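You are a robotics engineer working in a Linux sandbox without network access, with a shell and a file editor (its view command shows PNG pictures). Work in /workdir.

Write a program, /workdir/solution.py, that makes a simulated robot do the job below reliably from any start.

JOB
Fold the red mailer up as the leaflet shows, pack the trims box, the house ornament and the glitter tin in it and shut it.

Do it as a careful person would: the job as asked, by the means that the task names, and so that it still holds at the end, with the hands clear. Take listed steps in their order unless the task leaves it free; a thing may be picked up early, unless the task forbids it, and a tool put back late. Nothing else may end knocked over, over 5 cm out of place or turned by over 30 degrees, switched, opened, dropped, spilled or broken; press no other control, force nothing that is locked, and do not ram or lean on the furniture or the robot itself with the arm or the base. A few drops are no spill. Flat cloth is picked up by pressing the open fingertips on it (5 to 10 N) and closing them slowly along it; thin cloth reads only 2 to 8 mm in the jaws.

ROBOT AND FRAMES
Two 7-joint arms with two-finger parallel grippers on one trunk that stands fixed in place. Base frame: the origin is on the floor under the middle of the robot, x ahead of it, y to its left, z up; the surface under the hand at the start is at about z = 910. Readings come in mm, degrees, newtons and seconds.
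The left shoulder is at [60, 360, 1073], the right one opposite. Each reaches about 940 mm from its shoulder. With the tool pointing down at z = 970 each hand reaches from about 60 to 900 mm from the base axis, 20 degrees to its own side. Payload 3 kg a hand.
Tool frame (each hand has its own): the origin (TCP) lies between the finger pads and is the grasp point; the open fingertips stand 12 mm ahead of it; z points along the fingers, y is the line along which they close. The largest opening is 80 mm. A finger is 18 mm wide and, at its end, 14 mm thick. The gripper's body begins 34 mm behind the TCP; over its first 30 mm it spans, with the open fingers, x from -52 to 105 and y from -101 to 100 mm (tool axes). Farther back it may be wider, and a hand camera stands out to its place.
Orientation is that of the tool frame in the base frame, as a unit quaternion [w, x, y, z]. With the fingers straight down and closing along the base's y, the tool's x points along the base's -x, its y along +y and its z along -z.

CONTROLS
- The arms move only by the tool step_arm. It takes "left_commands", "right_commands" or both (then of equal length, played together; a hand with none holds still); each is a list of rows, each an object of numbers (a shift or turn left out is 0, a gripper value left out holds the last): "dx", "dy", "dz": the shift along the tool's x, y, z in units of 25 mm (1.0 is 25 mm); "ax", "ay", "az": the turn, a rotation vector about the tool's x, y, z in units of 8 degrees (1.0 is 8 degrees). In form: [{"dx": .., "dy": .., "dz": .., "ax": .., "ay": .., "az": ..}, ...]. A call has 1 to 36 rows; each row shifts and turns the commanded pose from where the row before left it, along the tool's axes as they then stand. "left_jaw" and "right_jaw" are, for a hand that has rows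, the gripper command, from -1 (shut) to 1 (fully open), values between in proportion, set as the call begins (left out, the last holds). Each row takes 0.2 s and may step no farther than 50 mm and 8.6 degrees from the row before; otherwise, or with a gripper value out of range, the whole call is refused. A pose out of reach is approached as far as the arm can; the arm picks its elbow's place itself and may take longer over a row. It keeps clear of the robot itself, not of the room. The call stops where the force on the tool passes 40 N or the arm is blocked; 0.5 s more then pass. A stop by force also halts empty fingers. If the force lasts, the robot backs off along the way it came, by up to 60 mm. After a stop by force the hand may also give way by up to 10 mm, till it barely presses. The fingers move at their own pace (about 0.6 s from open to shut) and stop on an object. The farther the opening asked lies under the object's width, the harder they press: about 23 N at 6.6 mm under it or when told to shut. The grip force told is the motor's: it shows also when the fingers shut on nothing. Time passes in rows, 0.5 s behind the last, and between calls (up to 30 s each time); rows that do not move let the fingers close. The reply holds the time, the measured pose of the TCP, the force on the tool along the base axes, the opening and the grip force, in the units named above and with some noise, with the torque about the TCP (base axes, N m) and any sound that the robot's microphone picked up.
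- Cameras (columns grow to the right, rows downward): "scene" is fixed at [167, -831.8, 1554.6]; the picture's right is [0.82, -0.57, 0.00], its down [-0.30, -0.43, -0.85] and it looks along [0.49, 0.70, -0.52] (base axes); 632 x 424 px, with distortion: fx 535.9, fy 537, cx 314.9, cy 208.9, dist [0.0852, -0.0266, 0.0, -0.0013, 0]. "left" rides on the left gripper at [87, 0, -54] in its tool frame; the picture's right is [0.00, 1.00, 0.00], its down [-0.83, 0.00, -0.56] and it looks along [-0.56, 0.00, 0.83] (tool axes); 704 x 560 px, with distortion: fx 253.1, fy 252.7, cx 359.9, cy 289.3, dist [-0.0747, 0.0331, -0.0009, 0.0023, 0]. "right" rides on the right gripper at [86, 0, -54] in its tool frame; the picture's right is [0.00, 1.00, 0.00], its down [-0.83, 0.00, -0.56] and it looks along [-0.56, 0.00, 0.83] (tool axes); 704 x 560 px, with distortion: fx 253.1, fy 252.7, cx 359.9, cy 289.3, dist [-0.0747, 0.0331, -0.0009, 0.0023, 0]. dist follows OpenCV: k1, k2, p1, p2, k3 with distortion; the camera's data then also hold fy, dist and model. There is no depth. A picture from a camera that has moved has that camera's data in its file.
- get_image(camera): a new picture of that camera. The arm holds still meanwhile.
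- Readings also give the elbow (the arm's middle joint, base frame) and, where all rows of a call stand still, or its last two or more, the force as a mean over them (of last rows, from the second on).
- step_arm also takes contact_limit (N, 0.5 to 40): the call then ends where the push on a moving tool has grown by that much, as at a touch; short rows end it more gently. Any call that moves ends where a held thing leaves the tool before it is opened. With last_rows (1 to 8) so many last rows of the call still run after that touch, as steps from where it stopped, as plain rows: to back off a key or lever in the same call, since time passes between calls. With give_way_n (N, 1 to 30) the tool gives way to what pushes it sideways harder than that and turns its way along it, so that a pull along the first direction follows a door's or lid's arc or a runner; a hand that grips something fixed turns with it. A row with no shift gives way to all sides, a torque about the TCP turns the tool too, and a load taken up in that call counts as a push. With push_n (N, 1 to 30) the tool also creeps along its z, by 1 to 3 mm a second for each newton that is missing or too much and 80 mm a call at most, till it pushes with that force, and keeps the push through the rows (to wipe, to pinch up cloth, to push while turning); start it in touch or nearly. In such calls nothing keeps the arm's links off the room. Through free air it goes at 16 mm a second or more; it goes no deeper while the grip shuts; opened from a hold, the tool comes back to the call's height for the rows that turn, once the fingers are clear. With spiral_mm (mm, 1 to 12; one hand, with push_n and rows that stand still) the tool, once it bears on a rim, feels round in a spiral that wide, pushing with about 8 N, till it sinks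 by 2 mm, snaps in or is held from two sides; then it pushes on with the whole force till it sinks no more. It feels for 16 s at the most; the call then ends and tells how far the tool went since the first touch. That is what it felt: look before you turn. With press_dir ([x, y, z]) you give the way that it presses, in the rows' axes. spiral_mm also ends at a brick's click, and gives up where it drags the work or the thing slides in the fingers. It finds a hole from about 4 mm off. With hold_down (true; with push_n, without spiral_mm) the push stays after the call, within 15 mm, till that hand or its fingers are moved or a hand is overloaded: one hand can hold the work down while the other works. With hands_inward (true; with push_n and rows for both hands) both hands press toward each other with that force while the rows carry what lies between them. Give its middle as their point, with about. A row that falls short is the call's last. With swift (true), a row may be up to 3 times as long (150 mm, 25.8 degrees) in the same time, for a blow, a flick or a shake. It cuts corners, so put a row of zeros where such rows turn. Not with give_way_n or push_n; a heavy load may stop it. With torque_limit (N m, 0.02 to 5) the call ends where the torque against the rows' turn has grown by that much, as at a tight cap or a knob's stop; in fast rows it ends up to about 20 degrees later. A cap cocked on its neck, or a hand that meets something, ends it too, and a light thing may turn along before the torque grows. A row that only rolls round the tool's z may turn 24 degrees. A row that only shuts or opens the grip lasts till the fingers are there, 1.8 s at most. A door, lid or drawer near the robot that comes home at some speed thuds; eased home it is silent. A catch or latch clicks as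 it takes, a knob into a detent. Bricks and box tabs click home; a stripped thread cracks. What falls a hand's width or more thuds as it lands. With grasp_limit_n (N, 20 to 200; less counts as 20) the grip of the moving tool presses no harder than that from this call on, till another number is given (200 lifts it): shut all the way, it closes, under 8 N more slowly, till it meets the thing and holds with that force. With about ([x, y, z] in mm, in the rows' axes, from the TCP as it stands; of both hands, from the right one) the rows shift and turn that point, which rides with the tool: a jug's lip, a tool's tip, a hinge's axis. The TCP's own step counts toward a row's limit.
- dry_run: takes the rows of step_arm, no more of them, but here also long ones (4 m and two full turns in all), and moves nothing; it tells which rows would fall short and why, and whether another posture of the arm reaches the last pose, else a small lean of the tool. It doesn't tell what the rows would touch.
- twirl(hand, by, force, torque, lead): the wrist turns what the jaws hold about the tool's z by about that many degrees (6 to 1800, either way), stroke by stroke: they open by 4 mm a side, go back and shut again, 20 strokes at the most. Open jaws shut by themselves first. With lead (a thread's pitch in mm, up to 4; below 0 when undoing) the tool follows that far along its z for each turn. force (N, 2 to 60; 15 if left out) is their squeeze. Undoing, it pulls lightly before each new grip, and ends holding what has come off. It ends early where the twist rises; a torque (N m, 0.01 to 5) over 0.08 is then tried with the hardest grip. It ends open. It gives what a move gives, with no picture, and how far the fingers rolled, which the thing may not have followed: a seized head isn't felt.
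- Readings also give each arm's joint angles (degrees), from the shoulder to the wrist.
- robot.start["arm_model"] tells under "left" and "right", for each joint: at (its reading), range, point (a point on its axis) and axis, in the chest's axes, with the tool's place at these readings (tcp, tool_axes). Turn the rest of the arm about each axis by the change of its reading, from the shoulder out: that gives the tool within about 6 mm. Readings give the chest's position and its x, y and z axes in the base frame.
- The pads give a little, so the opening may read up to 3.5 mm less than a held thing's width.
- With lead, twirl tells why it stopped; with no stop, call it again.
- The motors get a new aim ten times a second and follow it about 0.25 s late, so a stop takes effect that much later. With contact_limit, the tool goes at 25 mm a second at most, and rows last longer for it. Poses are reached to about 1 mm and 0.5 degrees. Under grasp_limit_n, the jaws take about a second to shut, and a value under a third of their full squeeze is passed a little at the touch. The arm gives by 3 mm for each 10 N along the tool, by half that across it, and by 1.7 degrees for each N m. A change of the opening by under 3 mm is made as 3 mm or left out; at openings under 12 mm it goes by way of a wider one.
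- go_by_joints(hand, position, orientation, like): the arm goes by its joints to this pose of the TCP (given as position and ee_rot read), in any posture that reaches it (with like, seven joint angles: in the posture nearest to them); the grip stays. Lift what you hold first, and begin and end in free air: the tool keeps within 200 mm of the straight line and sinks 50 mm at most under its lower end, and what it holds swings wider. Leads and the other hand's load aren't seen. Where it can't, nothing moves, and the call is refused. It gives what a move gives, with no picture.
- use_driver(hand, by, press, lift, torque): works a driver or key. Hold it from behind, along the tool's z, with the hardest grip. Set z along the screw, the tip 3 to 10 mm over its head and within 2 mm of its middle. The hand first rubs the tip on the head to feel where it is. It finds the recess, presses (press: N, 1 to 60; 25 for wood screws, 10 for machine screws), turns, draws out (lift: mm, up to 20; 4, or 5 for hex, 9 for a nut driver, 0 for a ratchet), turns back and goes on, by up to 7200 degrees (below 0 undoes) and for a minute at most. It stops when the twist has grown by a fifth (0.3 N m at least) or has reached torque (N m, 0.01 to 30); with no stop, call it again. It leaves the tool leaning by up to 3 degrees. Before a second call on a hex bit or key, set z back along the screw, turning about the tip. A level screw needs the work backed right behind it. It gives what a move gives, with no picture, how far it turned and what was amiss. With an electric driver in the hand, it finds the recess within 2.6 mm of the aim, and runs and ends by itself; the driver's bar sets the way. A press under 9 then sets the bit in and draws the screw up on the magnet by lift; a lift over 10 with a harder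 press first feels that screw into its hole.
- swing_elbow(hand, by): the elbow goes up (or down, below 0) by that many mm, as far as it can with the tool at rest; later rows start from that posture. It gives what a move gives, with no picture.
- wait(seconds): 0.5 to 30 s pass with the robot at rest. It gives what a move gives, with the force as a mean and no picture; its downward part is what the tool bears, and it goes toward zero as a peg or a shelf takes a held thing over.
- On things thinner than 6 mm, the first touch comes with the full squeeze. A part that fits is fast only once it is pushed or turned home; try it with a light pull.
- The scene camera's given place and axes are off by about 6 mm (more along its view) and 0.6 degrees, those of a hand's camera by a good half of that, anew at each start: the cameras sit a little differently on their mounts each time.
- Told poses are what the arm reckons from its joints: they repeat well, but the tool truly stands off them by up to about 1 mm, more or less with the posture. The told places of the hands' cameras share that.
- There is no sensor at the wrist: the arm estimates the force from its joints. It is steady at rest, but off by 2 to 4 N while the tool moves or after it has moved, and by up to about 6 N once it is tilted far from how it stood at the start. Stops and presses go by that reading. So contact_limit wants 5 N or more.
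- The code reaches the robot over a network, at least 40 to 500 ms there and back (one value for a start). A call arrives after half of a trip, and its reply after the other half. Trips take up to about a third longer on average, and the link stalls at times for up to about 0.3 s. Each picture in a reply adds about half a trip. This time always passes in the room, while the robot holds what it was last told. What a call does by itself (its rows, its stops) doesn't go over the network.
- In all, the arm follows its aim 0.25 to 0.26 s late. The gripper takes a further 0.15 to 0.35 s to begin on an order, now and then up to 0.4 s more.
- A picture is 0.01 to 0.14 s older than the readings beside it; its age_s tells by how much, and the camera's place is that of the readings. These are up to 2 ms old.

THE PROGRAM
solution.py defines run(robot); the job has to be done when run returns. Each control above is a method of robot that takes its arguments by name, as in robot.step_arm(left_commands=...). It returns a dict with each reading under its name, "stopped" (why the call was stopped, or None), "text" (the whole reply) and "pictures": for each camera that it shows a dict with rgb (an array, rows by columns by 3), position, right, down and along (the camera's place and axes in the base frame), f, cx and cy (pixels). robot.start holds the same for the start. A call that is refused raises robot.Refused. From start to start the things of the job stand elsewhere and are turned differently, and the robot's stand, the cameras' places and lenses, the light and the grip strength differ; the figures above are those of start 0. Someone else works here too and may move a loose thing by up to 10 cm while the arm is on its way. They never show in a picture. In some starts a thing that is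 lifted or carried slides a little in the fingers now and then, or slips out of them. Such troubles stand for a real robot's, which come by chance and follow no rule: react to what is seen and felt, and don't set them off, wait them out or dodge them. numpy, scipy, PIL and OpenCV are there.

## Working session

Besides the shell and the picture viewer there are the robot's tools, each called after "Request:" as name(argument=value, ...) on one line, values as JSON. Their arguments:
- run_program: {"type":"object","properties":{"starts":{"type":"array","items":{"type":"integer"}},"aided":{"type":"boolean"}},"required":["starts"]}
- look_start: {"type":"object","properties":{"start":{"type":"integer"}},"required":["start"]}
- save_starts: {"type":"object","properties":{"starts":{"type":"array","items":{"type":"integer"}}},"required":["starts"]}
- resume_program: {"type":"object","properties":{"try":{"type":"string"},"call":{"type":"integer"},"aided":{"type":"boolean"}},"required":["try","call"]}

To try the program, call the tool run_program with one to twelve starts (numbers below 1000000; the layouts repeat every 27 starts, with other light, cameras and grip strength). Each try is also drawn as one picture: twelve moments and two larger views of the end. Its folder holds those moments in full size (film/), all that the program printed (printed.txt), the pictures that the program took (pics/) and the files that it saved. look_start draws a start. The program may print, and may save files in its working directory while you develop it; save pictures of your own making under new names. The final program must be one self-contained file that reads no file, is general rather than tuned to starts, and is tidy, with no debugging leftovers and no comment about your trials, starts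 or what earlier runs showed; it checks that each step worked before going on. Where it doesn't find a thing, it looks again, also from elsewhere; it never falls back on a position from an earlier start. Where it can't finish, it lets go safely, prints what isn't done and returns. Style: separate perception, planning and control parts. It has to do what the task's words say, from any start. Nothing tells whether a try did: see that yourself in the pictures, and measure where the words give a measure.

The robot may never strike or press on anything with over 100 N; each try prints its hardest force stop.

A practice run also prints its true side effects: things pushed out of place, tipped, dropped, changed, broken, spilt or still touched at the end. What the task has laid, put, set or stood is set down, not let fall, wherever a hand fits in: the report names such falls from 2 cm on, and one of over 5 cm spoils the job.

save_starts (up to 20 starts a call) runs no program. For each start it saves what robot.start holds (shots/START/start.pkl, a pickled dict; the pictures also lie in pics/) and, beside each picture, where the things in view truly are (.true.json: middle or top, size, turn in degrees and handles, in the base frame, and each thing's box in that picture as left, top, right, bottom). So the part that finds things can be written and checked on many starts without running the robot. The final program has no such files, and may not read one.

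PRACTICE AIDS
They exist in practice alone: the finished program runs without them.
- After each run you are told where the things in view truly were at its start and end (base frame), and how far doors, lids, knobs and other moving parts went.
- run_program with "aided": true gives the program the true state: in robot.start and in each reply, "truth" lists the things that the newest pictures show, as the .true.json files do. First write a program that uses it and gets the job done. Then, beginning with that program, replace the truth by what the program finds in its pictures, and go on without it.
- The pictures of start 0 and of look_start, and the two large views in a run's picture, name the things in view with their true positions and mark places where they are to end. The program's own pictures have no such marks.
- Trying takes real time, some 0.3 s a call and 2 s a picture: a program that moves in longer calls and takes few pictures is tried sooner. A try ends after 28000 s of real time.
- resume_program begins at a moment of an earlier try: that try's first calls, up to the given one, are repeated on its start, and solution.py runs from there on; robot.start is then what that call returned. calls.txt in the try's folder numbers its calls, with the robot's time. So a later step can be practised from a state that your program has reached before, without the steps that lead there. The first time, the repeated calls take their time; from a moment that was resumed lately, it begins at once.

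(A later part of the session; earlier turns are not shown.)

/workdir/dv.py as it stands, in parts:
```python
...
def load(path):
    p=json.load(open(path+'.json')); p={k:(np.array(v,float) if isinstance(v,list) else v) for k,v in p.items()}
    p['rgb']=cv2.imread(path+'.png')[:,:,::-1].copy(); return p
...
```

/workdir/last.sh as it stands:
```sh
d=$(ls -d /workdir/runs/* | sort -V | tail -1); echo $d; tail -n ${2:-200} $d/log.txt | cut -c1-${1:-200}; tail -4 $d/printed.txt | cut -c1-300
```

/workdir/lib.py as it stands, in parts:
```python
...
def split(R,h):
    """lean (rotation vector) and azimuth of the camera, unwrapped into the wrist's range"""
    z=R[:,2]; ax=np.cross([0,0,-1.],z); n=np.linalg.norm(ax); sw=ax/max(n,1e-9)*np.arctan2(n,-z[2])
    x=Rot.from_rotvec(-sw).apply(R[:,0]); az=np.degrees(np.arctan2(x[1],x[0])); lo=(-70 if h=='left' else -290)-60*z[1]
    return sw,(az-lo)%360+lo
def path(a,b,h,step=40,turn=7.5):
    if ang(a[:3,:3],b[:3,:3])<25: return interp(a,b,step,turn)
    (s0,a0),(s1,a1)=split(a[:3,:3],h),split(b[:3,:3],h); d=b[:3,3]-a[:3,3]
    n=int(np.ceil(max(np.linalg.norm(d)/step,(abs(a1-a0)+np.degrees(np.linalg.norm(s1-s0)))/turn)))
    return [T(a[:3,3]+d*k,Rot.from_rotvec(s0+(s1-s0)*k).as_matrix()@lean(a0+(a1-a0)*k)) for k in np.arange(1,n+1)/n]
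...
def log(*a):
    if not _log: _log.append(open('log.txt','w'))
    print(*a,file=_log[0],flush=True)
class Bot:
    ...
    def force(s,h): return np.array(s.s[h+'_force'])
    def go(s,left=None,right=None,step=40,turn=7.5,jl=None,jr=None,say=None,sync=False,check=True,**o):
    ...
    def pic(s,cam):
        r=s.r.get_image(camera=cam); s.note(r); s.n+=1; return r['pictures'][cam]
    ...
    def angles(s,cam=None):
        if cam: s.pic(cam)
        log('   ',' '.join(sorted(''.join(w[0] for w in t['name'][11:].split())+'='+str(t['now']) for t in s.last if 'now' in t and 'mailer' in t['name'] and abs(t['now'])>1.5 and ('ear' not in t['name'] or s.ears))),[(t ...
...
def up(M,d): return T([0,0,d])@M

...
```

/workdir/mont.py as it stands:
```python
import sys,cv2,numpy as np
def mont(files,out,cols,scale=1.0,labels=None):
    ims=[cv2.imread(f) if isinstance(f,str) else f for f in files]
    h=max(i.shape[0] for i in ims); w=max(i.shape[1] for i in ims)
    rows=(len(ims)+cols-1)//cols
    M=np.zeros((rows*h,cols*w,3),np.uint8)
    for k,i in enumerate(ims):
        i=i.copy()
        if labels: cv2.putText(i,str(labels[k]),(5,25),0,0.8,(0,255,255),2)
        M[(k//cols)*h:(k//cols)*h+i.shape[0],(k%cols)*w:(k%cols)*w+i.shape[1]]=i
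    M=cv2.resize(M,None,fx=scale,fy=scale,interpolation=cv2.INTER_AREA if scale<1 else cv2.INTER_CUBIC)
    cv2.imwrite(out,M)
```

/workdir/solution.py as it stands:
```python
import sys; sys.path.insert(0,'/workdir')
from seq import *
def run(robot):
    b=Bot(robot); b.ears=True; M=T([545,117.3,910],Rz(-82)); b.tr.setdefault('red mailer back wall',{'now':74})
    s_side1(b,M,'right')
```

```bash
cd /workdir; cat runs/054_start2/log.txt | cut -c1-220 | tail -50; cat geo.py; cat mock.py
```

```text
5.6
#1 t=386.3 3 r p[583.5  27.7 952.9] e[ 0.5  1.4 -3.1] 0.8 F[-3.4 -2.8 21.1] w9.7  heard: click, click
    bw=86.4 fw=87.3 riw=92.1 row=90.1 rwt=88.3 [([579.0, 123.0, 912.0], -88.0, 1)]
5.9
#2 t=387.9 6 r p[583.6  27.7 952.6] e[ 0.6  1.4 -0.4] 0.7 F[-4.9 -2.4 26. ] w9.7 
    bw=86.7 fw=87.5 riw=90.4 row=89.9 rwt=90.0 [([579.0, 123.0, 912.0], -88.0, 1)]
6.4
#3 t=389.5 9 r p[583.7  27.8 952.6] e[0.7 1.5 2.6] 0.7 F[-5.9 -3.3 31.7] w9.7 
    bw=86.8 fw=87.6 riw=90.4 row=90.0 rwt=90.0 [([579.0, 123.0, 912.0], -88.0, 1)]
6.1
#4 t=391.0 12 r p[583.9  27.9 952.5] e[0.9 1.6 5.5] 0.7 F[-6.8 -4.6 37.2] w9.7 
    bw=86.9 fw=87.6 riw=90.4 row=90.0 rwt=90.0 [([579.0, 123.0, 912.0], -88.0, 1)]
6.3
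#5 t=392.3 15 r p[586.   27.7 952.6] e[3.  1.4 8.6] 0.8 F[ 0.3 -0.8  5. ] w9.7 STOP stopped in row 2 (right hand): the force on the tool passed its limit at 44 N (the readings are from after the stop); the commanded pose
"""dev only: blank model, hand model, arm kinematics"""
import numpy as np, pickle, cv2
from scipy.spatial import ConvexHull
from lib import *
def mir(P): return [(-u,v) for u,v in P]
def flip(P): return [(u,-v) for u,v in P]
EAR=[(94.9,56),(143,56),(143,104.5),(118,118.5),(94.9,120)]
WING=[(86.7,125),(105,130),(122,141),(135,154),(144,168),(144,200),(89,220),(86.7,220)]
PAN={'base':(None,None,None,[(-98.3,-54.1),(98.3,-54.1),(98.3,54.1),(-98.3,54.1)]),
 'fw':('base',(0,-54.1),(-1,0),[(-94.9,-54.1),(94.9,-54.1),(94.9,-120.6),(-94.9,-120.6)]),
 'bw':('base',(0,54.1),(1,0),[(-94.9,54.1),(94.9,54.1),(94.9,122.1),(-94.9,122.1)]),
 'l':('bw',(0,122.1),(1,0),[(-86.7,122.1),(86.7,122.1),(86.7,226),(-86.7,226)]),
 'tf':('l',(0,226),(1,0),[(-82,226),(82,226),(82,270),(76,281),(65,287),(-65,287),(-76,281),(-82,270)])}
for s,n in ((1,'r'),(-1,'l')):
    f=(lambda P:P) if s>0 else mir
    PAN[n+'fe']=('fw',(s*94.9,0),(0,-s),f(flip(EAR))); PAN[n+'be']=('bw',(s*94.9,0),(0,-s),f(EAR))
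    PAN[n+'lw']=('l',(s*86.7,0),(0,-s),f(WING))
    PAN[n+'ow']=('base',(s*98.3,0),(0,-s),f([(98.3,-54.3),(166.2,-54.3),(166.2,54.3),(98.3,54.3)]))
    PAN[n+'wt']=(n+'ow',(s*166.2,0),(0,-s),f([(166.2,-51),(173.1,-51),(173.1,51),(166.2,51)]))
    PAN[n+'iw']=(n+'wt',(s*173.1,0),(0,-s),f([(173.1,-50.5),(239,-47),(239,47),(173.1,50.5)]))
def frames(ang):
    F={'base':np.eye(4)}
    for n,(p,h,ax,_) in PAN.items():
        if p: 
            c=A(h[0],h[1],1.5); R=rot([ax[0],ax[1],0],ang.get(n,0)); F[n]=F[p]@T(c-R@c,R)
    return F
def _samp(P,d=3.):
    P=np.array(P,float); o=[]
    for a,b in zip(P,np.roll(P,-1,0)):
        n=int(np.linalg.norm(b-a)/2)+1; o+=[a+(b-a)*k/n for k in range(n)]
    g=np.stack(np.meshgrid(np.arange(P[:,0].min(),P[:,0].max(),d),np.arange(P[:,1].min(),P[:,1].max(),d)),-1).reshape(-1,2)
    g=[x for x in g if cv2.pointPolygonTest(P.astype(np.float32),tuple(map(float,x)),False)>0]
    Q=np.array(o+g); return np.c_[Q,np.full(len(Q),1.5),np.ones(len(Q))].T
SAMP={n:_samp(v[3]) for n,v in PAN.items()}
def boxp(x,y,z): return [(a,b,c) for a in x for b in y for c in z]
def cyl(r,z,c=(0,0)): return [(c[0]+r*np.cos(a),c[1]+r*np.sin(a),k) for a in np.arange(0,6.28,.5236) for k in z]
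def hull(P): 
    P=np.array(P,float); return P,np.unique(ConvexHull(P).equations.round(5),axis=0)
FIX={'body':hull(boxp((-19,19),(-101,101),(-34,))+boxp((-26,26),(-98,98),(-100,))+boxp((-32,32),(-25,25),(-95,-105))),
 'cam':hull([(x,y,z) for x,z in((78,-61),(96,-48),(110,-69),(91,-83)) for y in(-14,14)]),
 'rod':hull([(x,y,z) for x,z in((30,-90),(30,-102),(82,-66),(86,-78)) for y in(-6,6)]),
 'box':hull(boxp((-52,-28),(-17,17),(-45,-82))),
 'l7':hull(cyl(45,(-105,-165))),'pilot':hull(boxp((-34,34),(-90,90),(-105,-150)))}
from functools import lru_cache
@lru_cache(None)
def hand(w):
    H=dict(FIX)
    for s,n in((1,'f+'),(-1,'f-')):
        H[n]=hull(boxp((-9,9),(s*w/2,s*(w/2+14)),(12,-8))); H[n+'b']=hull(boxp((-9,9),(s*w/2,s*(w/2+14)),(-8,))+boxp((-10.5,10.5),(s*(w/2+2),s*(w/2+26)),(-34,)))
    return H
def clear(M,w,ang,skip=(),table=True):
    """M: tool pose in mailer frame; returns {(part,panel):distance} for close pairs"""
    F=frames(ang); Mi=inv(M); out={}
    for n,S in SAMP.items():
        Q=(Mi@F[n]@S)
        for h,(P,E) in hand(w).items():
            d=(E@Q).max(0).min()-1.5
            if (h,n) not in skip and not (h[0]=='f' and ('f',n) in skip): out[(h,n)]=d
    if table:
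        for h,(P,E) in hand(w).items():
            if ('f','table') in skip and h[0]=='f': continue
            out[(h,'table')]=(P@M[2,:3]).min()+M[2,3]
    return out
def worst(c,k=3,lim=15): return ' '.join(f'{a}/{b}:{d:.0f}' for (a,b),d in sorted(c.items(),key=lambda x:x[1])[:k] if d<lim)
def handhand(Ma,wa,Mb,wb):
    best=1e9
    for X,wx,Y,wy in((Ma,wa,Mb,wb),(Mb,wb,Ma,wa)):
        Q=inv(Y)@X@cloud(wx)
        for h,(P,E) in hand(wy).items(): best=min(best,(E@Q).max(0).min())
    return best
@lru_cache(None)
def cloud(w):
    o=[]
    for h,(P,E) in hand(w).items():
        for i in range(len(P)):
            for j in range(i):
                for t in np.linspace(0,1,5): o.append(P[i]*t+P[j]*(1-t))
    o=np.unique(np.round(np.array(o)/3)*3,axis=0); return np.c_[o,np.ones(len(o))].T
_st=pickle.load(open('/workdir/shots/2/start.pkl','rb'))
class Arm:
    def __init__(s,h,st=_st):
        m=st['arm_model'][h]; s.h=h; s.q0=np.array(m['at']); s.rng=np.array(m['range']); c=np.array(st['chest position'])
        s.p=np.array(m['point'])+c; s.a=np.array(m['axis']); s.a/=np.linalg.norm(s.a,axis=1)[:,None]
        U,_,V=np.linalg.svd(np.array(m['tool_axes']).T); s.M=T(np.array(m['tcp'])+c,U@V)
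        s.K=[np.array([[0,-a[2],a[1]],[a[2],0,-a[0]],[-a[1],a[0],0]]) for a in s.a]
    def fk(s,q):
        R=np.eye(3); t=np.zeros(3); P=[];Ax=[]
        for i,d in enumerate(np.radians(q-s.q0)):
            P.append(R@s.p[i]+t); Ax.append(R@s.a[i]); K=s.K[i]; r=np.eye(3)+np.sin(d)*K+(1-np.cos(d))*K@K
            t=t+R@(s.p[i]-r@s.p[i]); R=R@r
        return T(t,R)@s.M,np.array(P),np.array(Ax)
    def ik(s,M,q=None,pref=None,it=60):
        q=(s.q0 if q is None else q).copy(); mid=s.rng.mean(1) 
        for k in range(it):
            C,P,Ax=s.fk(q); e=np.r_[(M[:3,3]-C[:3,3])/300,Rot.from_matrix(M[:3,:3]@C[:3,:3].T).as_rotvec()]
            n=np.linalg.norm(e)
            if n<1e-3 and k>it//3: break
            J=np.r_[np.cross(Ax,C[:3,3]-P).T/300,Ax.T]; Ji=J.T@np.linalg.inv(J@J.T+1e-3*np.eye(6))
            g=np.radians((np.clip(q,s.rng[:,0]+25,s.rng[:,1]-25)-q))*.5; g[2]+=-np.radians(q[2])*.05
            dq=Ji@(e*min(1,.4/n))+(np.eye(7)-Ji@J)@g*(k<it*.7)
            q=np.clip(q+np.degrees(dq),s.rng[:,0],s.rng[:,1])
        return q,n<5e-3
    def margin(s,q): return np.minimum(q-s.rng[:,0],s.rng[:,1]-q).min()
    def solve(s,M,q=None):
        best=None
        for q7 in ([None] if q is not None else [-150,-45,60]):
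            q0=q if q is not None else np.r_[s.q0[:6],q7]
            x,ok=s.ik(M,q0)
            if ok and(best is None or s.margin(x)>s.margin(best)): best=x
        return best
ARM={h:Arm(h) for h in('left','right')}
def lean(psi,a=0,b=0):
    """hand pointing down, camera towards azimuth psi, then the hand's top leans a deg towards the camera side and b deg towards tool +y"""
    c,s=np.cos(np.radians(psi)),np.sin(np.radians(psi))
    return np.array([[c,s,0],[s,-c,0],[0,0,-1]])@Ry(-a)@Rx(b)
def at(p,R,pt=(0,0,12)): return T(np.array(p,float)-R@np.array(pt,float),R)
def draw(ang,hands,views=((0,90),(-90,0),(0,0),(-50,30)),out='view/a.png',s=1.0):
    F=frames(ang); ims=[]
    for az,el in views:
        V=Rx(-(90-el))@Rz(-az); im=np.full((420,520,3),255,np.uint8)
        pr=lambda P:((np.array(P)-[0,30,70])@V.T)[:,:2]*[s,-s]+[260,210]
        for n,v in PAN.items():
            P=np.array([F[n]@[u,w,1.5,1] for u,w in v[3]])[:,:3]; cv2.polylines(im,[pr(P).astype(int)],True,(0,0,200),1)
        for M,w in hands:
            for h,(P,E) in hand(w).items(): cv2.polylines(im,[cv2.convexHull(pr(P@M[:3,:3].T+M[:3,3]).astype(np.int32))],True,(90,60,0),1)
        ims.append(im)
    from mont import mont; mont(ims,out,2)
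if __name__=='__main__':
    for h in ARM: print(ARM[h].fk(np.array(_st[h+'_joint angles']))[0][:3,3],_st[h+'_position'])
    print(lean(180).round(2), lean(180,20).round(2), lean(180,0,20).round(2))
    print(ARM['right'].solve(at([620,-50,915],lean(270))))
    draw(dict(fw=80,bw=80,rfe=70,rbe=60,low=50,lwt=30,liw=30,rlw=40,tf=30),[(at([120,20,30],lean(0,30)),20)])
"""kinematic stand-in: python3 mock.py [state.pkl]  (state saved by Bot.save)"""
import sys,os,pickle,runpy,glob
sys.path.insert(0,'/workdir')
from geo import *
class Mock:
    class Refused(Exception): pass
    def __init__(s,st):
        s.start=st; s.st=dict(st); s.q={h:np.array(st[h+'_joint angles'],float) for h in ARM}; s.P={h:T(st[h+'_position'],q2R(st[h+'_ee_rot'])) for h in ARM}; s.n=0
    def dry_run(s,**k): return {'text':'every row is in reach'}
    def get_image(s,camera): return {'pictures':{camera:None},'truth':s.start.get('truth')}
    def wait(s,**k): return s.st
    def step_arm(s,**k):
        s.n+=1; st=s.st=dict(s.st); st.update(text='',stopped=None)
        for h in ARM:
            bad=[]; m=999
            for i,r in enumerate(k.get(h+'_commands',[])):
                g=lambda n:r.get(n,0)
                s.P[h]=s.P[h]@T(A(g('dx'),g('dy'),g('dz'))*25,Rot.from_rotvec(np.radians(A(g('ax'),g('ay'),g('az'))*8)).as_matrix())
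                s.q[h],ok=ARM[h].ik(s.P[h],s.q[h],it=9); m=min(m,ARM[h].margin(s.q[h]))
                if not ok: bad.append(i)
            if bad or m<5: print('call',s.n,h,'BAD rows' if bad else 'tight',bad[:4],s.q[h].round(),s.P[h][:3,3])
            st[h+'_position']=s.P[h][:3,3]; x=Rot.from_matrix(s.P[h][:3,:3]).as_quat(); st[h+'_ee_rot']=[x[3],*x[:3]]; st[h+'_joint angles']=s.q[h]
            if h+'_jaw' in k: st[h+'_gripper_width']=max(2.8,(k[h+'_jaw']+1)*40)
        return st
f=sys.argv[1] if len(sys.argv)>1 else max(glob.glob('/workdir/runs/*/first.pkl'),key=os.path.getmtime)
os.chdir('/tmp'); m=Mock(pickle.load(open(f,'rb'))); runpy.run_path('/workdir/solution.py')['run'](m); print('ok',m.n,'calls')
```

```bash
cd /workdir; cat runs/054_start2/solution.py; cat runs/053_start2/solution.py; cat runs/053_start2/log.txt | cut -c1-200; tail -30 runs/068_start2/calls.txt | cut -c1-200
```

```text
import sys; sys.path.insert(0,'/workdir')
from seq import *
def run(robot):
    b=Bot(robot); M=T([579,123,910],Rz(-88)); h='right'; P=lambda X:M@X; go=lambda X,**k:b.go(right=X,**k)
    X=b.cmd[h]; log(b.s['right_finger_force'])
    for z in(3,6,9,12,15): go([up(X,-z)]*3,check=False,say=str(z)); b.angles(); log(b.s['right_finger_force'])
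    go([up(X,-3)]*4,check=False); go([up(X,-3)]*3,jr=24,check=False,say='free'); b.angles('right')
import sys; sys.path.insert(0,'/workdir')
from seq import *
def run(robot):
    b=Bot(robot); M=T([586,122,910],Rz(-88)); h='right'; P=lambda X:M@X; go=lambda X,**k:b.go(right=X,**k)
    X=lambda z=47:P(at([95,-6,z],lean(-90,18),(0,0,0)))
    go([X(49)]*2); go([X(49)]*4,jr=0,check=False,say='pinch'); b.angles()
    for z in(46,42,38,35): go([X(z)]*3,check=False,say=str(z)); b.angles()
    for w in(8,10,13): go([b.cmd[h]]*4,jr=w,check=False,say='w%d'%w); b.angles()
    go([X(38)]*3,check=False,say='press'); b.angles()
    go([X(48)]*3,jr=24,check=False,say='free'); b.angles('right')
#3 t=376.0 pinch r p[583.   27.4 958.9] e[-0.3  0.6 -0.1] 1.1 F[0.6 2.7 2.7] w17.0 
    bw=85.1 fw=84.2 riw=84.5 row=90.0 rwt=82.2 [([579.0, 119.0, 912.0], -88.0, 0)]
#4 t=377.5 46 r p[583.2  27.2 958.4] e[-0.1  0.4  2.4] 1.2 F[-0.9  2.   5.5] w16.8 
    bw=85.1 fw=84.2 riw=85.6 row=90.1 rwt=81.3 [([579.0, 119.0, 911.0], -88.0, 0)]
#5 t=379.0 42 r p[583.2  27.2 958.4] e[-0.1  0.4  6.4] 1.2 F[-1.6  2.  13.7] w16.8 
    bw=85.1 fw=84.2 riw=86.6 row=90.3 rwt=80.5 [([579.0, 119.0, 911.0], -88.0, 0)]
#6 t=380.6 38 r p[583.3  27.3 958.4] e[-0.   0.5 10.4] 1.0 F[-5.4 -1.9 21.3] w16.6 
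    bw=85.1 fw=84.2 riw=87.5 row=90.4 rwt=79.8 [([579.0, 119.0, 911.0], -88.0, 0)]
#7 t=382.2 35 r p[583.3  27.2 958.4] e[-0.   0.4 13.4] 1.0 F[-4.5 -0.9 26.7] w16.3 
    bw=85.1 fw=84.2 riw=88.4 row=90.3 rwt=79.2 [([579.0, 119.0, 911.0], -88.0, 0)]
#8 t=384.8 w8 r p[582.9  26.6 959.1] e[-0.4 -0.2 14.1] 1.4 F[0.  1.3 1.2] w9.2 
    bw=84.9 fw=83.7 riw=111.0 row=90.0 rwt=69.0 [([579.0, 123.0, 913.0], -88.0, 1)]
#9 t=387.0 w10 r p[582.9  26.9 959.4] e[-0.4  0.1 14.4] 1.5 F[-0.5  1.6  0.7] w12.4 
    bw=84.5 fw=83.6 riw=102.2 row=89.5 rwt=71.8 [([578.0, 121.0, 912.0], -87.0, 0)]
#10 t=388.8 w13 r p[582.9  26.9 959.4] e[-0.4  0.1 14.4] 1.4 F[-0.5  1.5  0.7] w12.4 
    bw=84.5 fw=83.6 riw=102.4 row=89.5 rwt=71.7 [([578.0, 121.0, 912.0], -87.0, 0)]
#11 t=391.1 press r p[583.9  27.7 954.8] e[0.6 0.9 6.8] 0.5 F[ 0.3  0.6 13.5] w13.3 
    bw=84.6 fw=83.5 riw=104.5 row=89.6 rwt=70.9 [([578.0, 122.0, 911.0], -88.0, 0)]
#12 t=392.6 free r p[583.3  26.8 957.6] e[-0.  -0.  -0.4] 0.3 F[0.4 0.9 0.2] w24.4 
    bw=84.6 fw=83.5 riw=104.9 row=89.6 rwt=70.5 [([578.0, 122.0, 911.0], -88.0, 0)]
207 353.0 s step_arm
208 354.6 s step_arm
209 356.4 s step_arm
210 358.2 s step_arm
211 360.7 s step_arm
212 362.6 s step_arm
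213 364.4 s step_arm
214 366.6 s step_arm
215 368.2 s step_arm
216 370.5 s step_arm
217 372.5 s step_arm
218 375.2 s step_arm
219 376.9 s step_arm
220 378.9 s step_arm
221 380.4 s step_arm
222 383.1 s step_arm
223 384.9 s step_arm
224 387.2 s step_arm
225 388.8 s step_arm
226 390.3 s step_arm
227 391.9 s step_arm
228 393.4 s step_arm
229 395.0 s step_arm
230 395.4 s get_image
231 397.6 s step_arm
232 398.1 s dry_run
233 399.6 s step_arm
234 400.1 s dry_run
235 401.6 s step_arm
236 402.1 s get_image
```

```bash
cd /workdir; cat > solution.py <<'E'
import sys; sys.path.insert(0,'/workdir')
from seq import *
def run(robot):
    b=Bot(robot); b.ears=True; h='right'; go=lambda X,**k:b.go(right=X,**k)
    X=b.cmd[h]; log(b.s['right_finger_force'])
    for z in(8,13,16,18,20,21.5):
        go([up(X,-z)]*3,check=False,say=str(z)); b.angles(); log(b.s['right_finger_force'])
        if b.force(h)[2]>35 or 'click' in b.s['text']: break
    b.pic('left'); b.pic('right'); b.pic('scene')
    go([up(X,-5)]*4,check=False); go([up(X,-5)]*3,jr=24,check=False,say='free'); b.angles('right')
E
```

```text
(no output)
```

Request:
resume_program(try="068_start2", call=224, aided=true)

```text
start 2: the program ran to its end; ended at 403 s after 12 calls; force stops 0; side effects: mailer flap is still touched; mailer right roll is still touched; picture: runs/069_start2/film.png
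truly, at the start (base frame, mm): red mailer middle [630.0, 126.0, 911.0], turned -92.0 degrees; trims box middle [798.0, -95.0, 919.0], turned 25.0 degrees; red mailer inside top [634.0, 126.0, 913.0], turned -92.0 degrees; house ornament middle [500.0, -160.0, 919.0], turned -166.0 degrees; glitter tin middle [640.0, -185.0, 919.0], turned -36.0 degrees; red door gable middle [502.0, -350.0, 975.0], turned -135.0 degrees; window wall middle [442.0, -290.0, 949.0], turned -135.0 degrees; window wall middle [472.0, -320.0, 949.0], turned -135.0 degrees; snowy tree middle [565.0, -257.0, 957.0], turned -90.0 degrees; blue window gable middle [531.0, -380.0, 975.0], turned -135.0 degrees; red mailer left front ear middle [546.0, 248.0, 911.0], turned to -0.0 degrees (shut 90.0, open 0.0); red mailer front wall middle [542.0, 129.0, 911.0], turned to 0.0 degrees (shut 90.0, open 0.0); snowy tree middle [618.0, -310.0, 957.0], turned -90.0 degrees; red mailer left outer wall middle [633.0, 259.0, 911.0], turned to -0.0 degrees (shut 90.0, open 0.0); wall holder middle [487.0, -335.0, 919.0], turned -135.0 degrees; red mailer left wall top middle [634.0, 296.0, 911.0], turned to 0.0 degrees (shut 90.0, open 0.0)
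truly, at the end (base frame, mm): red mailer middle [541.0, 117.0, 912.0], turned -82.0 degrees; trims box middle [798.0, -95.0, 919.0], turned 25.0 degrees; red mailer inside top [545.0, 117.0, 913.0], turned -82.0 degrees; house ornament middle [500.0, -160.0, 919.0], turned -167.0 degrees; glitter tin middle [640.0, -185.0, 919.0], turned -36.0 degrees; red mailer right inner wall middle [554.0, 26.0, 946.0], turned to 91.4 degrees (shut 90.0, open 0.0); red mailer right outer wall middle [555.0, 19.0, 946.0], turned to 89.6 degrees (shut 90.0, open 0.0); red mailer right wall top middle [555.0, 23.0, 980.0], turned to 88.1 degrees (shut 90.0, open 0.0); red mailer right front ear middle [524.0, 18.0, 945.0], turned to 89.5 degrees (shut 90.0, open 0.0); red mailer tuck flap middle [583.0, 123.0, 1114.0], turned to 1.5 degrees (shut 90.0, open 0.0); red mailer right lid wing middle [606.0, 13.0, 1032.0], turned to -0.8 degrees (shut 90.0, open 0.0); red mailer lid middle [590.0, 124.0, 1032.0], turned to 3.1 degrees (shut 90.0, open 0.0); red mailer back wall middle [594.0, 124.0, 946.0], turned to 91.1 degrees (shut 90.0, open 0.0); red mailer front wall middle [487.0, 109.0, 945.0], turned to 87.8 degrees (shut 90.0, open 0.0); red mailer left lid wing middle [569.0, 233.0, 1031.0], turned to 11.6 degrees (shut 90.0, open 0.0); red mailer left back ear middle [557.0, 223.0, 944.0], turned to 69.7 degrees (shut 90.0, open 0.0)
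truly, parts that move: red mailer left front ear turns from 90 (shut) to 0 (open) degrees: -0 at the start, -0 to 70.6 on the way, 70.5 at the end; red mailer front wall turns from 90 (shut) to 0 (open) degrees: 0 at the start, 0 to 90 on the way, 87.8 at the end; red mailer left outer wall turns from 90 (shut) to 0 (open) degrees: -0 at the start, -0 to 6 on the way, 0.6 at the end; red mailer left wall top turns from 90 (shut) to 0 (open) degrees: 0 at the start, -0.1 to 2.9 on the way, 2.9 at the end; red mailer left back ear turns from 90 (shut) to 0 (open) degrees: 70.2 at the start, 69.7 to 70.2 on the way, 69.7 at the end; red mailer right lid wing turns from 90 (shut) to 0 (open) degrees: -0.9 at the start, -0.9 to -0.8 on the way, -0.8 at the end; red mailer right front ear turns from 90 (shut) to 0 (open) degrees: 72 at the start, 72 to 89.9 on the way, 89.5 at the end; red mailer left lid wing turns from 90 (shut) to 0 (open) degrees: 11.4 at the start, 11.4 to 11.6 on the way, 11.6 at the end
```

```bash
cd /workdir; bash last.sh
```

```text
/workdir/runs/069_start2
13.3
#1 t=388.7 8 r p[555.4  23.4 957. ] e[0.6 0.6 6.8] 1.2 F[-4.2 -2.1 16.8] w9.9 
    bw=91.2 fw=85.6 l=3.2 llw=11.6 rbe=89.5 rfe=89.5 riw=109.2 row=89.9 rwt=69.3 [([542.0, 118.0, 911.0], -82.0, 0)]
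13.0
#2 t=390.3 13 r p[555.8  23.4 952.2] e[1.  0.6 7. ] 1.2 F[-0.8 -0.3 17.1] w9.9 
    bw=91.2 fw=85.6 l=3.1 llw=11.6 rbe=89.5 rfe=89.5 riw=109.8 row=89.9 rwt=69.2 [([542.0, 118.0, 911.0], -82.0, 0)]
13.2
#3 t=391.9 16 r p[555.8  23.1 951.3] e[1.  0.3 9.1] 1.0 F[-1.8 -1.  20.5] w9.2 
    bw=91.2 fw=85.6 l=3.1 llw=11.6 rbe=89.5 rfe=89.5 riw=110.4 row=90.0 rwt=69.6 [([542.0, 118.0, 911.0], -82.0, 0)]
11.2
#4 t=393.4 18 r p[555.9  23.1 951.2] e[ 1.1  0.3 11. ] 1.0 F[-2.7 -1.8 24. ] w9.2 
    bw=91.2 fw=85.6 l=3.2 llw=11.6 rbe=89.5 rfe=89.5 riw=110.1 row=89.9 rwt=69.9 [([542.0, 118.0, 911.0], -82.0, 0)]
11.3
#5 t=394.9 20 r p[555.9  23.2 951.2] e[ 1.1  0.4 13. ] 1.2 F[-3.5 -2.7 27.7] w9.2 
    bw=91.2 fw=85.6 l=3.2 llw=11.6 rbe=89.5 rfe=89.5 riw=109.9 row=89.9 rwt=70.2 [([542.0, 118.0, 911.0], -82.0, 0)]
11.9
#6 t=396.5 21.5 r p[556.   23.2 951.1] e[ 1.2  0.4 14.4] 1.2 F[-4.5 -3.7 31.3] w9.2 
    bw=91.2 fw=85.6 l=3.2 llw=11.6 rbe=89.5 rfe=89.5 riw=109.6 row=89.9 rwt=70.5 [([542.0, 118.0, 911.0], -82.0, 0)]
11.4
#11 t=402.0 free r p[555.   22.1 949.8] e[ 0.2 -0.7 -3.4] 1.5 F[0.5 0.4 0. ] w24.4 
    bw=91.1 fw=87.8 l=3.1 lbe=69.7 llw=11.6 rfe=89.5 riw=91.4 row=89.6 rwt=88.1 [([541.0, 117.0, 912.0], -82.0, 0)]
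```

```bash
cd /workdir; cat > solution.py <<'E'
import sys; sys.path.insert(0,'/workdir')
from seq import *
def run(robot):
    b=Bot(robot); b.ears=True; h='right'; go=lambda X,**k:b.go(right=X,**k)
    X=b.cmd[h]; log(b.s['right_finger_force'])
    for z in(8,13,16,18):
        go([up(X,-z)]*3,check=False,say=str(z)); b.angles(); log(b.s['right_finger_force'])
    go([up(X,-z)]*3,jr=13,check=False,say='open'); b.angles()
    for z in(19,20,21.5):
        if b.force(h)[2]>35 or 'click' in b.s['text']: break
        go([up(X,-z)]*3,check=False,say=str(z)); b.angles(); log(b.s['right_finger_force'])
    go([up(X,-5)]*4,check=False); go([up(X,-5)]*3,jr=24,check=False,say='free'); b.angles('right')
E
```

```text
(no output)
```

Request:
resume_program(try="068_start2", call=224, aided=true)

```text
start 2: the program ran to its end; ended at 405 s after 11 calls; force stops 0; side effects: mailer flap is still touched; mailer right roll is still touched; picture: runs/070_start2/film.png
truly, at the start (base frame, mm): red mailer middle [630.0, 126.0, 911.0], turned -92.0 degrees; trims box middle [798.0, -95.0, 919.0], turned 25.0 degrees; red mailer inside top [634.0, 126.0, 913.0], turned -92.0 degrees; house ornament middle [500.0, -160.0, 919.0], turned -166.0 degrees; glitter tin middle [640.0, -185.0, 919.0], turned -36.0 degrees; red door gable middle [502.0, -350.0, 975.0], turned -135.0 degrees; window wall middle [442.0, -290.0, 949.0], turned -135.0 degrees; window wall middle [472.0, -320.0, 949.0], turned -135.0 degrees; snowy tree middle [565.0, -257.0, 957.0], turned -90.0 degrees; blue window gable middle [531.0, -380.0, 975.0], turned -135.0 degrees; red mailer left front ear middle [546.0, 248.0, 911.0], turned to -0.0 degrees (shut 90.0, open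 0.0); red mailer front wall middle [542.0, 129.0, 911.0], turned to 0.0 degrees (shut 90.0, open 0.0); snowy tree middle [618.0, -310.0, 957.0], turned -90.0 degrees; red mailer left outer wall middle [633.0, 259.0, 911.0], turned to -0.0 degrees (shut 90.0, open 0.0); wall holder middle [487.0, -335.0, 919.0], turned -135.0 degrees; red mailer left wall top middle [634.0, 296.0, 911.0], turned to 0.0 degrees (shut 90.0, open 0.0)
truly, at the end (base frame, mm): red mailer middle [541.0, 116.0, 911.0], turned -82.0 degrees; trims box middle [798.0, -95.0, 919.0], turned 25.0 degrees; red mailer inside top [545.0, 117.0, 913.0], turned -82.0 degrees; house ornament middle [500.0, -160.0, 919.0], turned -167.0 degrees; glitter tin middle [640.0, -185.0, 919.0], turned -36.0 degrees; red mailer right inner wall middle [554.0, 27.0, 948.0], turned to 106.6 degrees (shut 90.0, open 0.0); red mailer right outer wall middle [555.0, 19.0, 946.0], turned to 89.7 degrees (shut 90.0, open 0.0); red mailer right wall top middle [555.0, 22.0, 981.0], turned to 69.8 degrees (shut 90.0, open 0.0); red mailer right front ear middle [523.0, 17.0, 946.0], turned to 89.5 degrees (shut 90.0, open 0.0); red mailer tuck flap middle [583.0, 122.0, 1114.0], turned to 1.5 degrees (shut 90.0, open 0.0); red mailer right lid wing middle [606.0, 12.0, 1032.0], turned to -0.8 degrees (shut 90.0, open 0.0); red mailer lid middle [590.0, 123.0, 1032.0], turned to 2.9 degrees (shut 90.0, open 0.0); red mailer back wall middle [594.0, 124.0, 946.0], turned to 91.2 degrees (shut 90.0, open 0.0); red mailer front wall middle [485.0, 108.0, 945.0], turned to 85.4 degrees (shut 90.0, open 0.0); red mailer left lid wing middle [569.0, 233.0, 1031.0], turned to 11.6 degrees (shut 90.0, open 0.0); red mailer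 left back ear middle [557.0, 223.0, 944.0], turned to 69.6 degrees (shut 90.0, open 0.0)
truly, parts that move: red mailer left front ear turns from 90 (shut) to 0 (open) degrees: -0 at the start, -0 to 70.1 on the way, 70.1 at the end; red mailer front wall turns from 90 (shut) to 0 (open) degrees: 0 at the start, 0 to 85.6 on the way, 85.4 at the end; red mailer left outer wall turns from 90 (shut) to 0 (open) degrees: -0 at the start, -0 to -0 on the way, -0 at the end; red mailer left wall top turns from 90 (shut) to 0 (open) degrees: 0 at the start, 0 to 0 on the way, 0 at the end; red mailer right inner wall turns from 90 (shut) to 0 (open) degrees: 108.9 at the start, 105.8 to 110.4 on the way, 106.6 at the end; red mailer right outer wall turns from 90 (shut) to 0 (open) degrees: 89.9 at the start, 89.7 to 90 on the way, 89.7 at the end; red mailer right wall top turns from 90 (shut) to 0 (open) degrees: 69.4 at the start, 69.2 to 70.7 on the way, 69.8 at the end; red mailer right front ear turns from 90 (shut) to 0 (open) degrees: 89.5 at the start, 89.5 to 89.5 on the way, 89.5 at the end
```

```bash
cd /workdir; bash last.sh
```

```text
/workdir/runs/070_start2
13.3
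#1 t=388.7 8 r p[555.4  23.4 957. ] e[0.6 0.6 6.8] 1.2 F[-4.2 -2.1 16.8] w9.9 
    bw=91.2 fw=85.6 l=3.2 lbe=69.7 llw=11.6 rfe=89.5 riw=109.2 row=89.9 rwt=69.3 [([542.0, 118.0, 911.0], -82.0, 0)]
13.0
#2 t=390.3 13 r p[555.8  23.4 952.2] e[1.  0.6 7. ] 1.2 F[-0.8 -0.3 17.1] w9.9 
    bw=91.2 fw=85.6 l=3.1 lbe=69.7 llw=11.6 rfe=89.5 riw=109.8 row=89.9 rwt=69.2 [([542.0, 118.0, 911.0], -82.0, 0)]
13.2
#3 t=391.9 16 r p[555.8  23.1 951.3] e[1.  0.3 9.1] 1.0 F[-1.8 -1.  20.5] w9.2 
    bw=91.2 fw=85.6 l=3.1 lbe=69.7 llw=11.6 rfe=89.5 riw=110.4 row=90.0 rwt=69.6 [([542.0, 118.0, 911.0], -82.0, 0)]
11.2
#4 t=393.4 18 r p[555.9  23.1 951.2] e[ 1.1  0.3 11. ] 1.0 F[-2.7 -1.8 24. ] w9.2 
    bw=91.2 fw=85.6 l=3.2 lbe=69.7 llw=11.6 rfe=89.5 riw=110.1 row=89.9 rwt=69.9 [([542.0, 118.0, 911.0], -82.0, 0)]
11.3
#5 t=395.9 open r p[556.2  22.9 951.4] e[ 1.4  0.1 11.2] 1.2 F[0.1 1.1 1.5] w13.1 
    bw=91.2 fw=85.5 l=3.0 lbe=69.6 llw=11.6 rfe=89.5 riw=106.9 row=89.8 rwt=69.5 [([542.0, 117.0, 911.0], -81.0, 0)]
#6 t=397.5 19 r p[556.1  23.  950.9] e[ 1.3  0.2 11.7] 0.9 F[-2.  -0.7 25.9] w13.1 
    bw=91.2 fw=85.5 l=3.1 lbe=69.6 llw=11.6 rfe=89.5 riw=106.0 row=89.7 rwt=70.4 [([542.0, 117.0, 911.0], -81.0, 0)]
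0.1
#7 t=399.1 20 r p[556.1  23.  950.9] e[ 1.3  0.2 12.7] 0.9 F[-1.4 -0.8 27.9] w13.1 
    bw=91.2 fw=85.5 l=3.1 lbe=69.6 llw=11.6 rfe=89.5 riw=105.9 row=89.7 rwt=70.6 [([542.0, 117.0, 911.0], -81.0, 0)]
0.0
#8 t=400.6 21.5 r p[556.2  23.1 950.9] e[ 1.4  0.3 14.2] 1.0 F[-3.  -1.9 31.2] w13.1 
    bw=91.2 fw=85.5 l=3.1 lbe=69.6 llw=11.6 rfe=89.5 riw=105.8 row=89.7 rwt=70.7 [([542.0, 117.0, 911.0], -81.0, 0)]
0.0
#10 t=404.4 free r p[555.1  22.4 951.4] e[ 0.3 -0.4 -1.8] 1.5 F[0.3 0.  3.1] w24.4 
    bw=91.2 fw=85.4 l=2.9 lbe=69.6 llw=11.6 rfe=89.5 riw=106.6 row=89.7 rwt=69.8 [([541.0, 116.0, 911.0], -82.0, 0)]
```

```bash
cd /workdir; ls runs/069_start2/pics; cat runs/069_start2/calls.txt | tail -14; python3 - <<'E'
import pickle,glob
for f in sorted(glob.glob('runs/069_start2/st*.pkl')):
    s=pickle.load(open(f,'rb')); print(f,s['t'],s['right_position'],s['right_force'],s['right_wrist_torque'],s['right_gripper_width'],[(t['name'][17:],t['now']) for t in s['truth'] if 'right' in t['name'] and 'wall' in t['name']], [l for l in s['text'].split('\n') if 'heard' in l])
E
```

```text
274_left.json
274_left.png
275_right.json
275_right.png
276_scene.json
276_scene.png
279_right.json
279_right.png
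223 384.9 s step_arm
224 387.2 s step_arm
225 388.7 s step_arm
226 390.3 s step_arm
227 391.9 s step_arm
228 393.4 s step_arm
229 394.9 s step_arm
230 396.5 s step_arm
231 396.9 s get_image
232 397.6 s get_image
233 398.3 s get_image
234 400.3 s step_arm
235 402.0 s step_arm
236 402.5 s get_image
runs/069_start2/st001.pkl 388.7 [555.4, 23.4, 957.0] [-4.2, -2.1, 16.8] [0.01, 0.22, -0.05] 9.9 [('inner wall', 109.2), ('outer wall', 89.9), ('wall top', 69.3)] []
runs/069_start2/st002.pkl 390.3 [555.8, 23.4, 952.2] [-0.8, -0.3, 17.1] [0.06, 0.16, 0.04] 9.9 [('inner wall', 109.8), ('outer wall', 89.9), ('wall top', 69.2)] []
runs/069_start2/st003.pkl 391.9 [555.8, 23.1, 951.3] [-1.8, -1.0, 20.5] [-0.02, 0.16, 0.06] 9.2 [('inner wall', 110.4), ('outer wall', 90.0), ('wall top', 69.6)] []
runs/069_start2/st004.pkl 393.4 [555.9, 23.1, 951.2] [-2.7, -1.8, 24.0] [-0.05, 0.23, 0.08] 9.2 [('inner wall', 110.1), ('outer wall', 89.9), ('wall top', 69.9)] []
runs/069_start2/st005.pkl 394.9 [555.9, 23.2, 951.2] [-3.5, -2.7, 27.7] [-0.08, 0.26, 0.04] 9.2 [('inner wall', 109.9), ('outer wall', 89.9), ('wall top', 70.2)] []
runs/069_start2/st006.pkl 396.5 [556.0, 23.2, 951.1] [-4.5, -3.7, 31.3] [-0.1, 0.31, 0.03] 9.2 [('inner wall', 109.6), ('outer wall', 89.9), ('wall top', 70.5)] []
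runs/069_start2/st010.pkl 400.3 [555.1, 22.2, 949.7] [0.6, 0.3, -0.5] [0.02, 0.14, -0.03] 9.4 [('inner wall', 91.4), ('outer wall', 89.7), ('wall top', 89.0)] []
runs/069_start2/st011.pkl 402.0 [555.0, 22.1, 949.8] [0.5, 0.4, 0.0] [0.01, 0.12, -0.05] 24.4 [('inner wall', 91.4), ('outer wall', 89.6), ('wall top', 88.2)] []
```

```bash
cd /workdir; python3 - <<'E'
import cv2
from mont import mont
ims=[cv2.imread('runs/069_start2/pics/'+n) for n in ['274_left.png','275_right.png','276_scene.png','279_right.png']]
ims[2]=cv2.resize(ims[2],(704,560))
cv2.imwrite('view/a.png',cv2.vconcat([cv2.hconcat(ims[:2]),cv2.hconcat(ims[2:])]))
E
```

```text
(no output)
```

View /workdir/view/a.png

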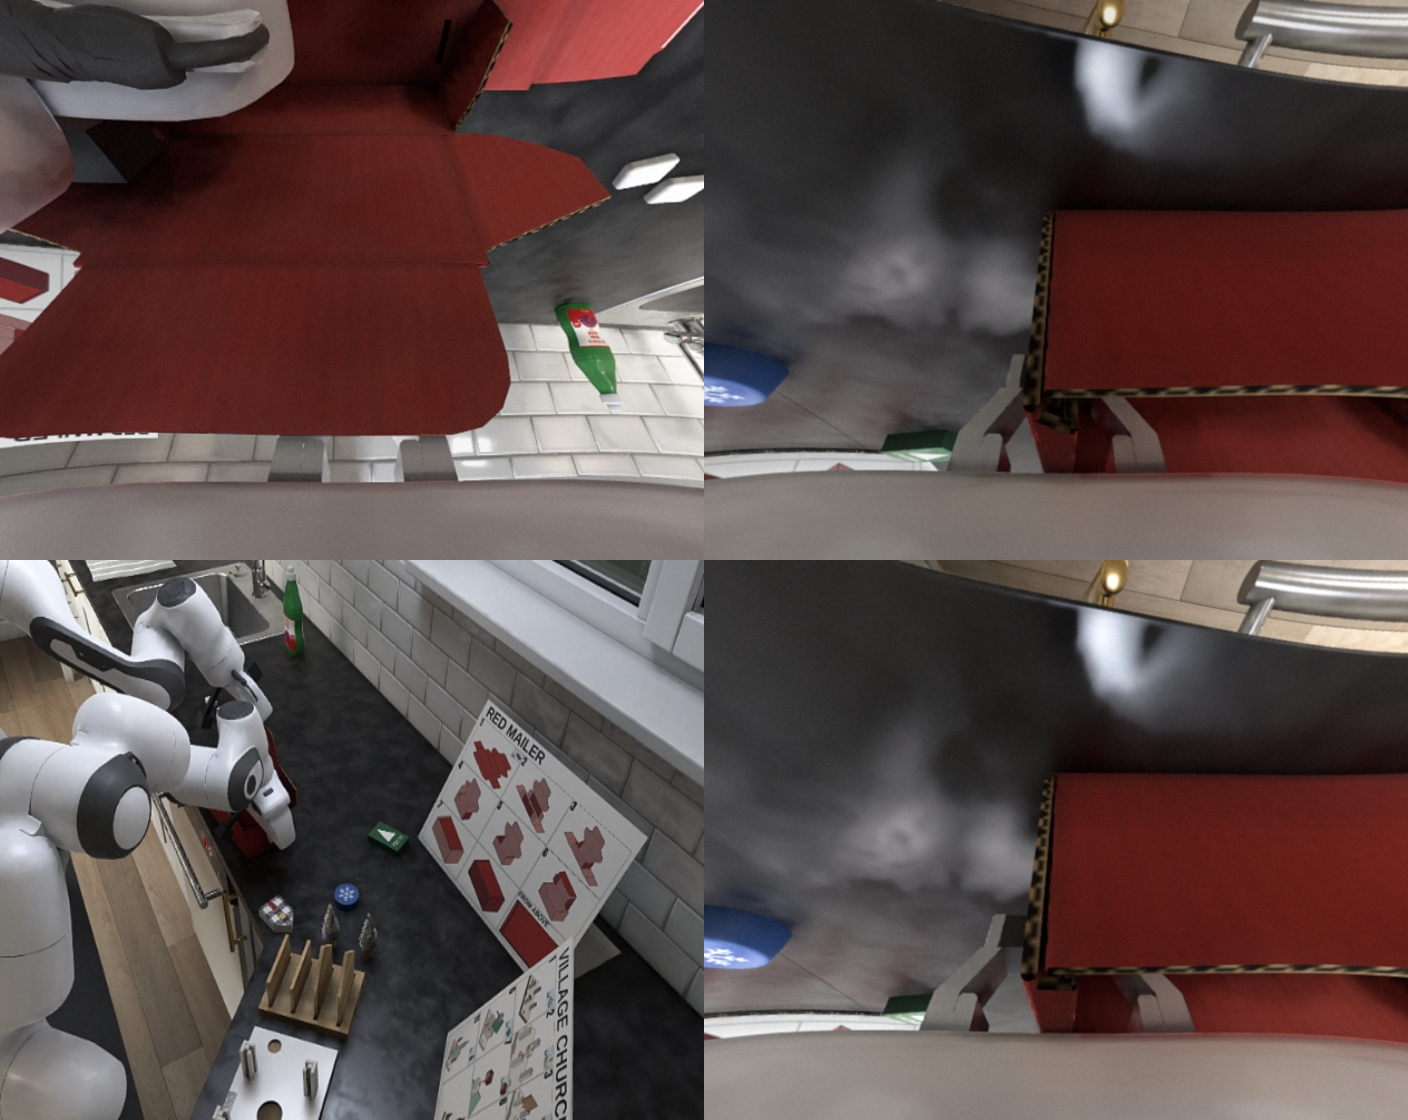

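```bash
cd /workdir; cat > solution.py <<'E'
import sys; sys.path.insert(0,'/workdir')
from seq import *
def run(robot):
    b=Bot(robot); b.ears=False; h='right'; go=lambda X,**k:b.go(right=X,**k)
    X=b.cmd[h]; log(b.s['right_finger_force'])
    for ask in(8.6,8.2,7.8,7,6):
        go([up(X,-3.5)]*2,jr=14,check=False); go([up(X,-3.5)]*4,jr=ask,check=False,say='ask %s'%ask); b.angles(); log(b.s['right_finger_force'])
        for z in(12,17,19):
            go([up(X,-z)]*3,check=False,say=str(z)); b.angles()
            if 'click' in b.s['text']: return
        go([up(X,-5)]*3,check=False,say='ease'); b.angles()
        if 'click' in b.s['text']: return
E
```

```text
(no output)
```

Request:
resume_program(try="068_start2", call=224, aided=true)

```text
start 2: the program ran to its end; ended at 397 s after 6 calls; force stops 0; side effects: mailer right side is still touched; mailer right inner is still touched; mailer flap is still touched; mailer right roll is still touched; picture: runs/071_start2/film.png
truly, at the start (base frame, mm): red mailer middle [630.0, 126.0, 911.0], turned -92.0 degrees; trims box middle [798.0, -95.0, 919.0], turned 25.0 degrees; red mailer inside top [634.0, 126.0, 913.0], turned -92.0 degrees; house ornament middle [500.0, -160.0, 919.0], turned -166.0 degrees; glitter tin middle [640.0, -185.0, 919.0], turned -36.0 degrees; red door gable middle [502.0, -350.0, 975.0], turned -135.0 degrees; window wall middle [442.0, -290.0, 949.0], turned -135.0 degrees; window wall middle [472.0, -320.0, 949.0], turned -135.0 degrees; snowy tree middle [565.0, -257.0, 957.0], turned -90.0 degrees; blue window gable middle [531.0, -380.0, 975.0], turned -135.0 degrees; red mailer left front ear middle [546.0, 248.0, 911.0], turned to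 -0.0 degrees (shut 90.0, open 0.0); red mailer front wall middle [542.0, 129.0, 911.0], turned to 0.0 degrees (shut 90.0, open 0.0); snowy tree middle [618.0, -310.0, 957.0], turned -90.0 degrees; red mailer left outer wall middle [633.0, 259.0, 911.0], turned to -0.0 degrees (shut 90.0, open 0.0); wall holder middle [487.0, -335.0, 919.0], turned -135.0 degrees; red mailer left wall top middle [634.0, 296.0, 911.0], turned to 0.0 degrees (shut 90.0, open 0.0)
truly, at the end (base frame, mm): red mailer middle [542.0, 117.0, 912.0], turned -82.0 degrees; trims box middle [798.0, -95.0, 919.0], turned 25.0 degrees; red mailer inside top [546.0, 117.0, 913.0], turned -82.0 degrees; house ornament middle [500.0, -160.0, 919.0], turned -167.0 degrees; glitter tin middle [640.0, -185.0, 919.0], turned -36.0 degrees; red mailer right inner wall middle [555.0, 26.0, 947.0], turned to 96.4 degrees (shut 90.0, open 0.0); red mailer right outer wall middle [556.0, 19.0, 946.0], turned to 89.7 degrees (shut 90.0, open 0.0); red mailer right wall top middle [556.0, 23.0, 980.0], turned to 83.9 degrees (shut 90.0, open 0.0); red mailer right front ear middle [525.0, 18.0, 945.0], turned to 89.5 degrees (shut 90.0, open 0.0); red mailer tuck flap middle [583.0, 123.0, 1114.0], turned to 1.5 degrees (shut 90.0, open 0.0); red mailer right lid wing middle [607.0, 13.0, 1032.0], turned to -0.8 degrees (shut 90.0, open 0.0); red mailer lid middle [590.0, 124.0, 1032.0], turned to 3.2 degrees (shut 90.0, open 0.0); red mailer back wall middle [595.0, 124.0, 946.0], turned to 91.1 degrees (shut 90.0, open 0.0); red mailer front wall middle [487.0, 109.0, 945.0], turned to 87.6 degrees (shut 90.0, open 0.0); red mailer left lid wing middle [569.0, 233.0, 1031.0], turned to 11.6 degrees (shut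 90.0, open 0.0); red mailer left back ear middle [558.0, 223.0, 944.0], turned to 69.7 degrees (shut 90.0, open 0.0)
truly, parts that move: red mailer left front ear turns from 90 (shut) to 0 (open) degrees: -0 at the start, -0 to 70.1 on the way, 70.1 at the end; red mailer front wall turns from 90 (shut) to 0 (open) degrees: 0 at the start, 0 to 87.6 on the way, 87.6 at the end; red mailer left outer wall turns from 90 (shut) to 0 (open) degrees: -0 at the start, -0 to -0 on the way, -0 at the end; red mailer left wall top turns from 90 (shut) to 0 (open) degrees: 0 at the start, 0 to 0 on the way, 0 at the end; red mailer right inner wall turns from 90 (shut) to 0 (open) degrees: 108.9 at the start, 96.4 to 110.7 on the way, 96.4 at the end; red mailer right outer wall turns from 90 (shut) to 0 (open) degrees: 89.9 at the start, 89.7 to 90 on the way, 89.7 at the end; red mailer right wall top turns from 90 (shut) to 0 (open) degrees: 69.4 at the start, 69.3 to 83.9 on the way, 83.9 at the end; red mailer right front ear turns from 90 (shut) to 0 (open) degrees: 89.5 at the start, 89.5 to 89.5 on the way, 89.5 at the end
```

```bash
cd /workdir; bash last.sh
```

```text
/workdir/runs/071_start2
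13.3
#2 t=391.0 ask 8.6 r p[555.2  22.2 951.6] e[ 0.4 -0.6 -3.1] 1.6 F[0.2 0.  0.5] w9.2 
    bw=91.2 fw=85.5 l=3.1 llw=11.6 riw=110.7 row=90.0 rwt=69.3 [([542.0, 117.0, 912.0], -82.0, 0)]
4.2
#3 t=392.6 12 r p[555.4  22.3 951.5] e[ 0.6 -0.5  5.3] 1.4 F[-3.  -3.2 14.5] w9.4 
    bw=91.2 fw=85.5 l=3.2 llw=11.6 riw=110.4 row=90.0 rwt=69.4 [([542.0, 117.0, 911.0], -82.0, 0)]
#4 t=394.1 17 r p[555.5  22.4 951.3] e[ 0.7 -0.4 10.1] 1.3 F[-3.4 -3.4 22.9] w9.7 
    bw=91.2 fw=85.5 l=3.2 llw=11.6 riw=109.3 row=89.9 rwt=70.3 [([542.0, 117.0, 911.0], -82.0, 0)]
#5 t=395.7 19 r p[555.5  22.5 951.2] e[ 0.7 -0.3 12. ] 1.2 F[-4.6 -4.6 26.9] w9.7 
    bw=91.2 fw=85.5 l=3.2 llw=11.6 riw=108.5 row=89.9 rwt=70.9 [([542.0, 117.0, 911.0], -82.0, 0)]
#6 t=397.3 ease r p[555.3  22.  950.1] e[ 0.5 -0.8 -3.1] 1.6 F[0.1 0.4 1. ] w9.4  heard: click, click
    bw=91.1 fw=87.6 l=3.2 llw=11.6 riw=96.4 row=89.7 rwt=83.9 [([542.0, 117.0, 912.0], -82.0, 0)]
```

```bash
cd /workdir; cat > solution.py <<'E'
import sys; sys.path.insert(0,'/workdir')
from seq import *
def run(robot):
    b=Bot(robot); b.ears=False; h='right'; go=lambda X,**k:b.go(right=X,**k)
    X=b.cmd[h]; log(b.s['right_finger_force'])
    for ask in(8.6,):
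        go([up(X,-3.5)]*2,jr=14,check=False); go([up(X,-3.5)]*4,jr=ask,check=False,say='ask %s'%ask); b.angles(); log(b.s['right_finger_force'])
        for z in(12,17,19,19,19,19,19,19,18,17,16,15,14,13,12,11,10,9,8,7):
            go([up(X,-z)]*2,check=False,say=str(z)); b.angles()
            if 'click' in b.s['text']: break
        for z in(12,15,17,19,7): go([up(X,-z)]*2,check=False,say=str(z)); b.angles()
E
```

```text
(no output)
```

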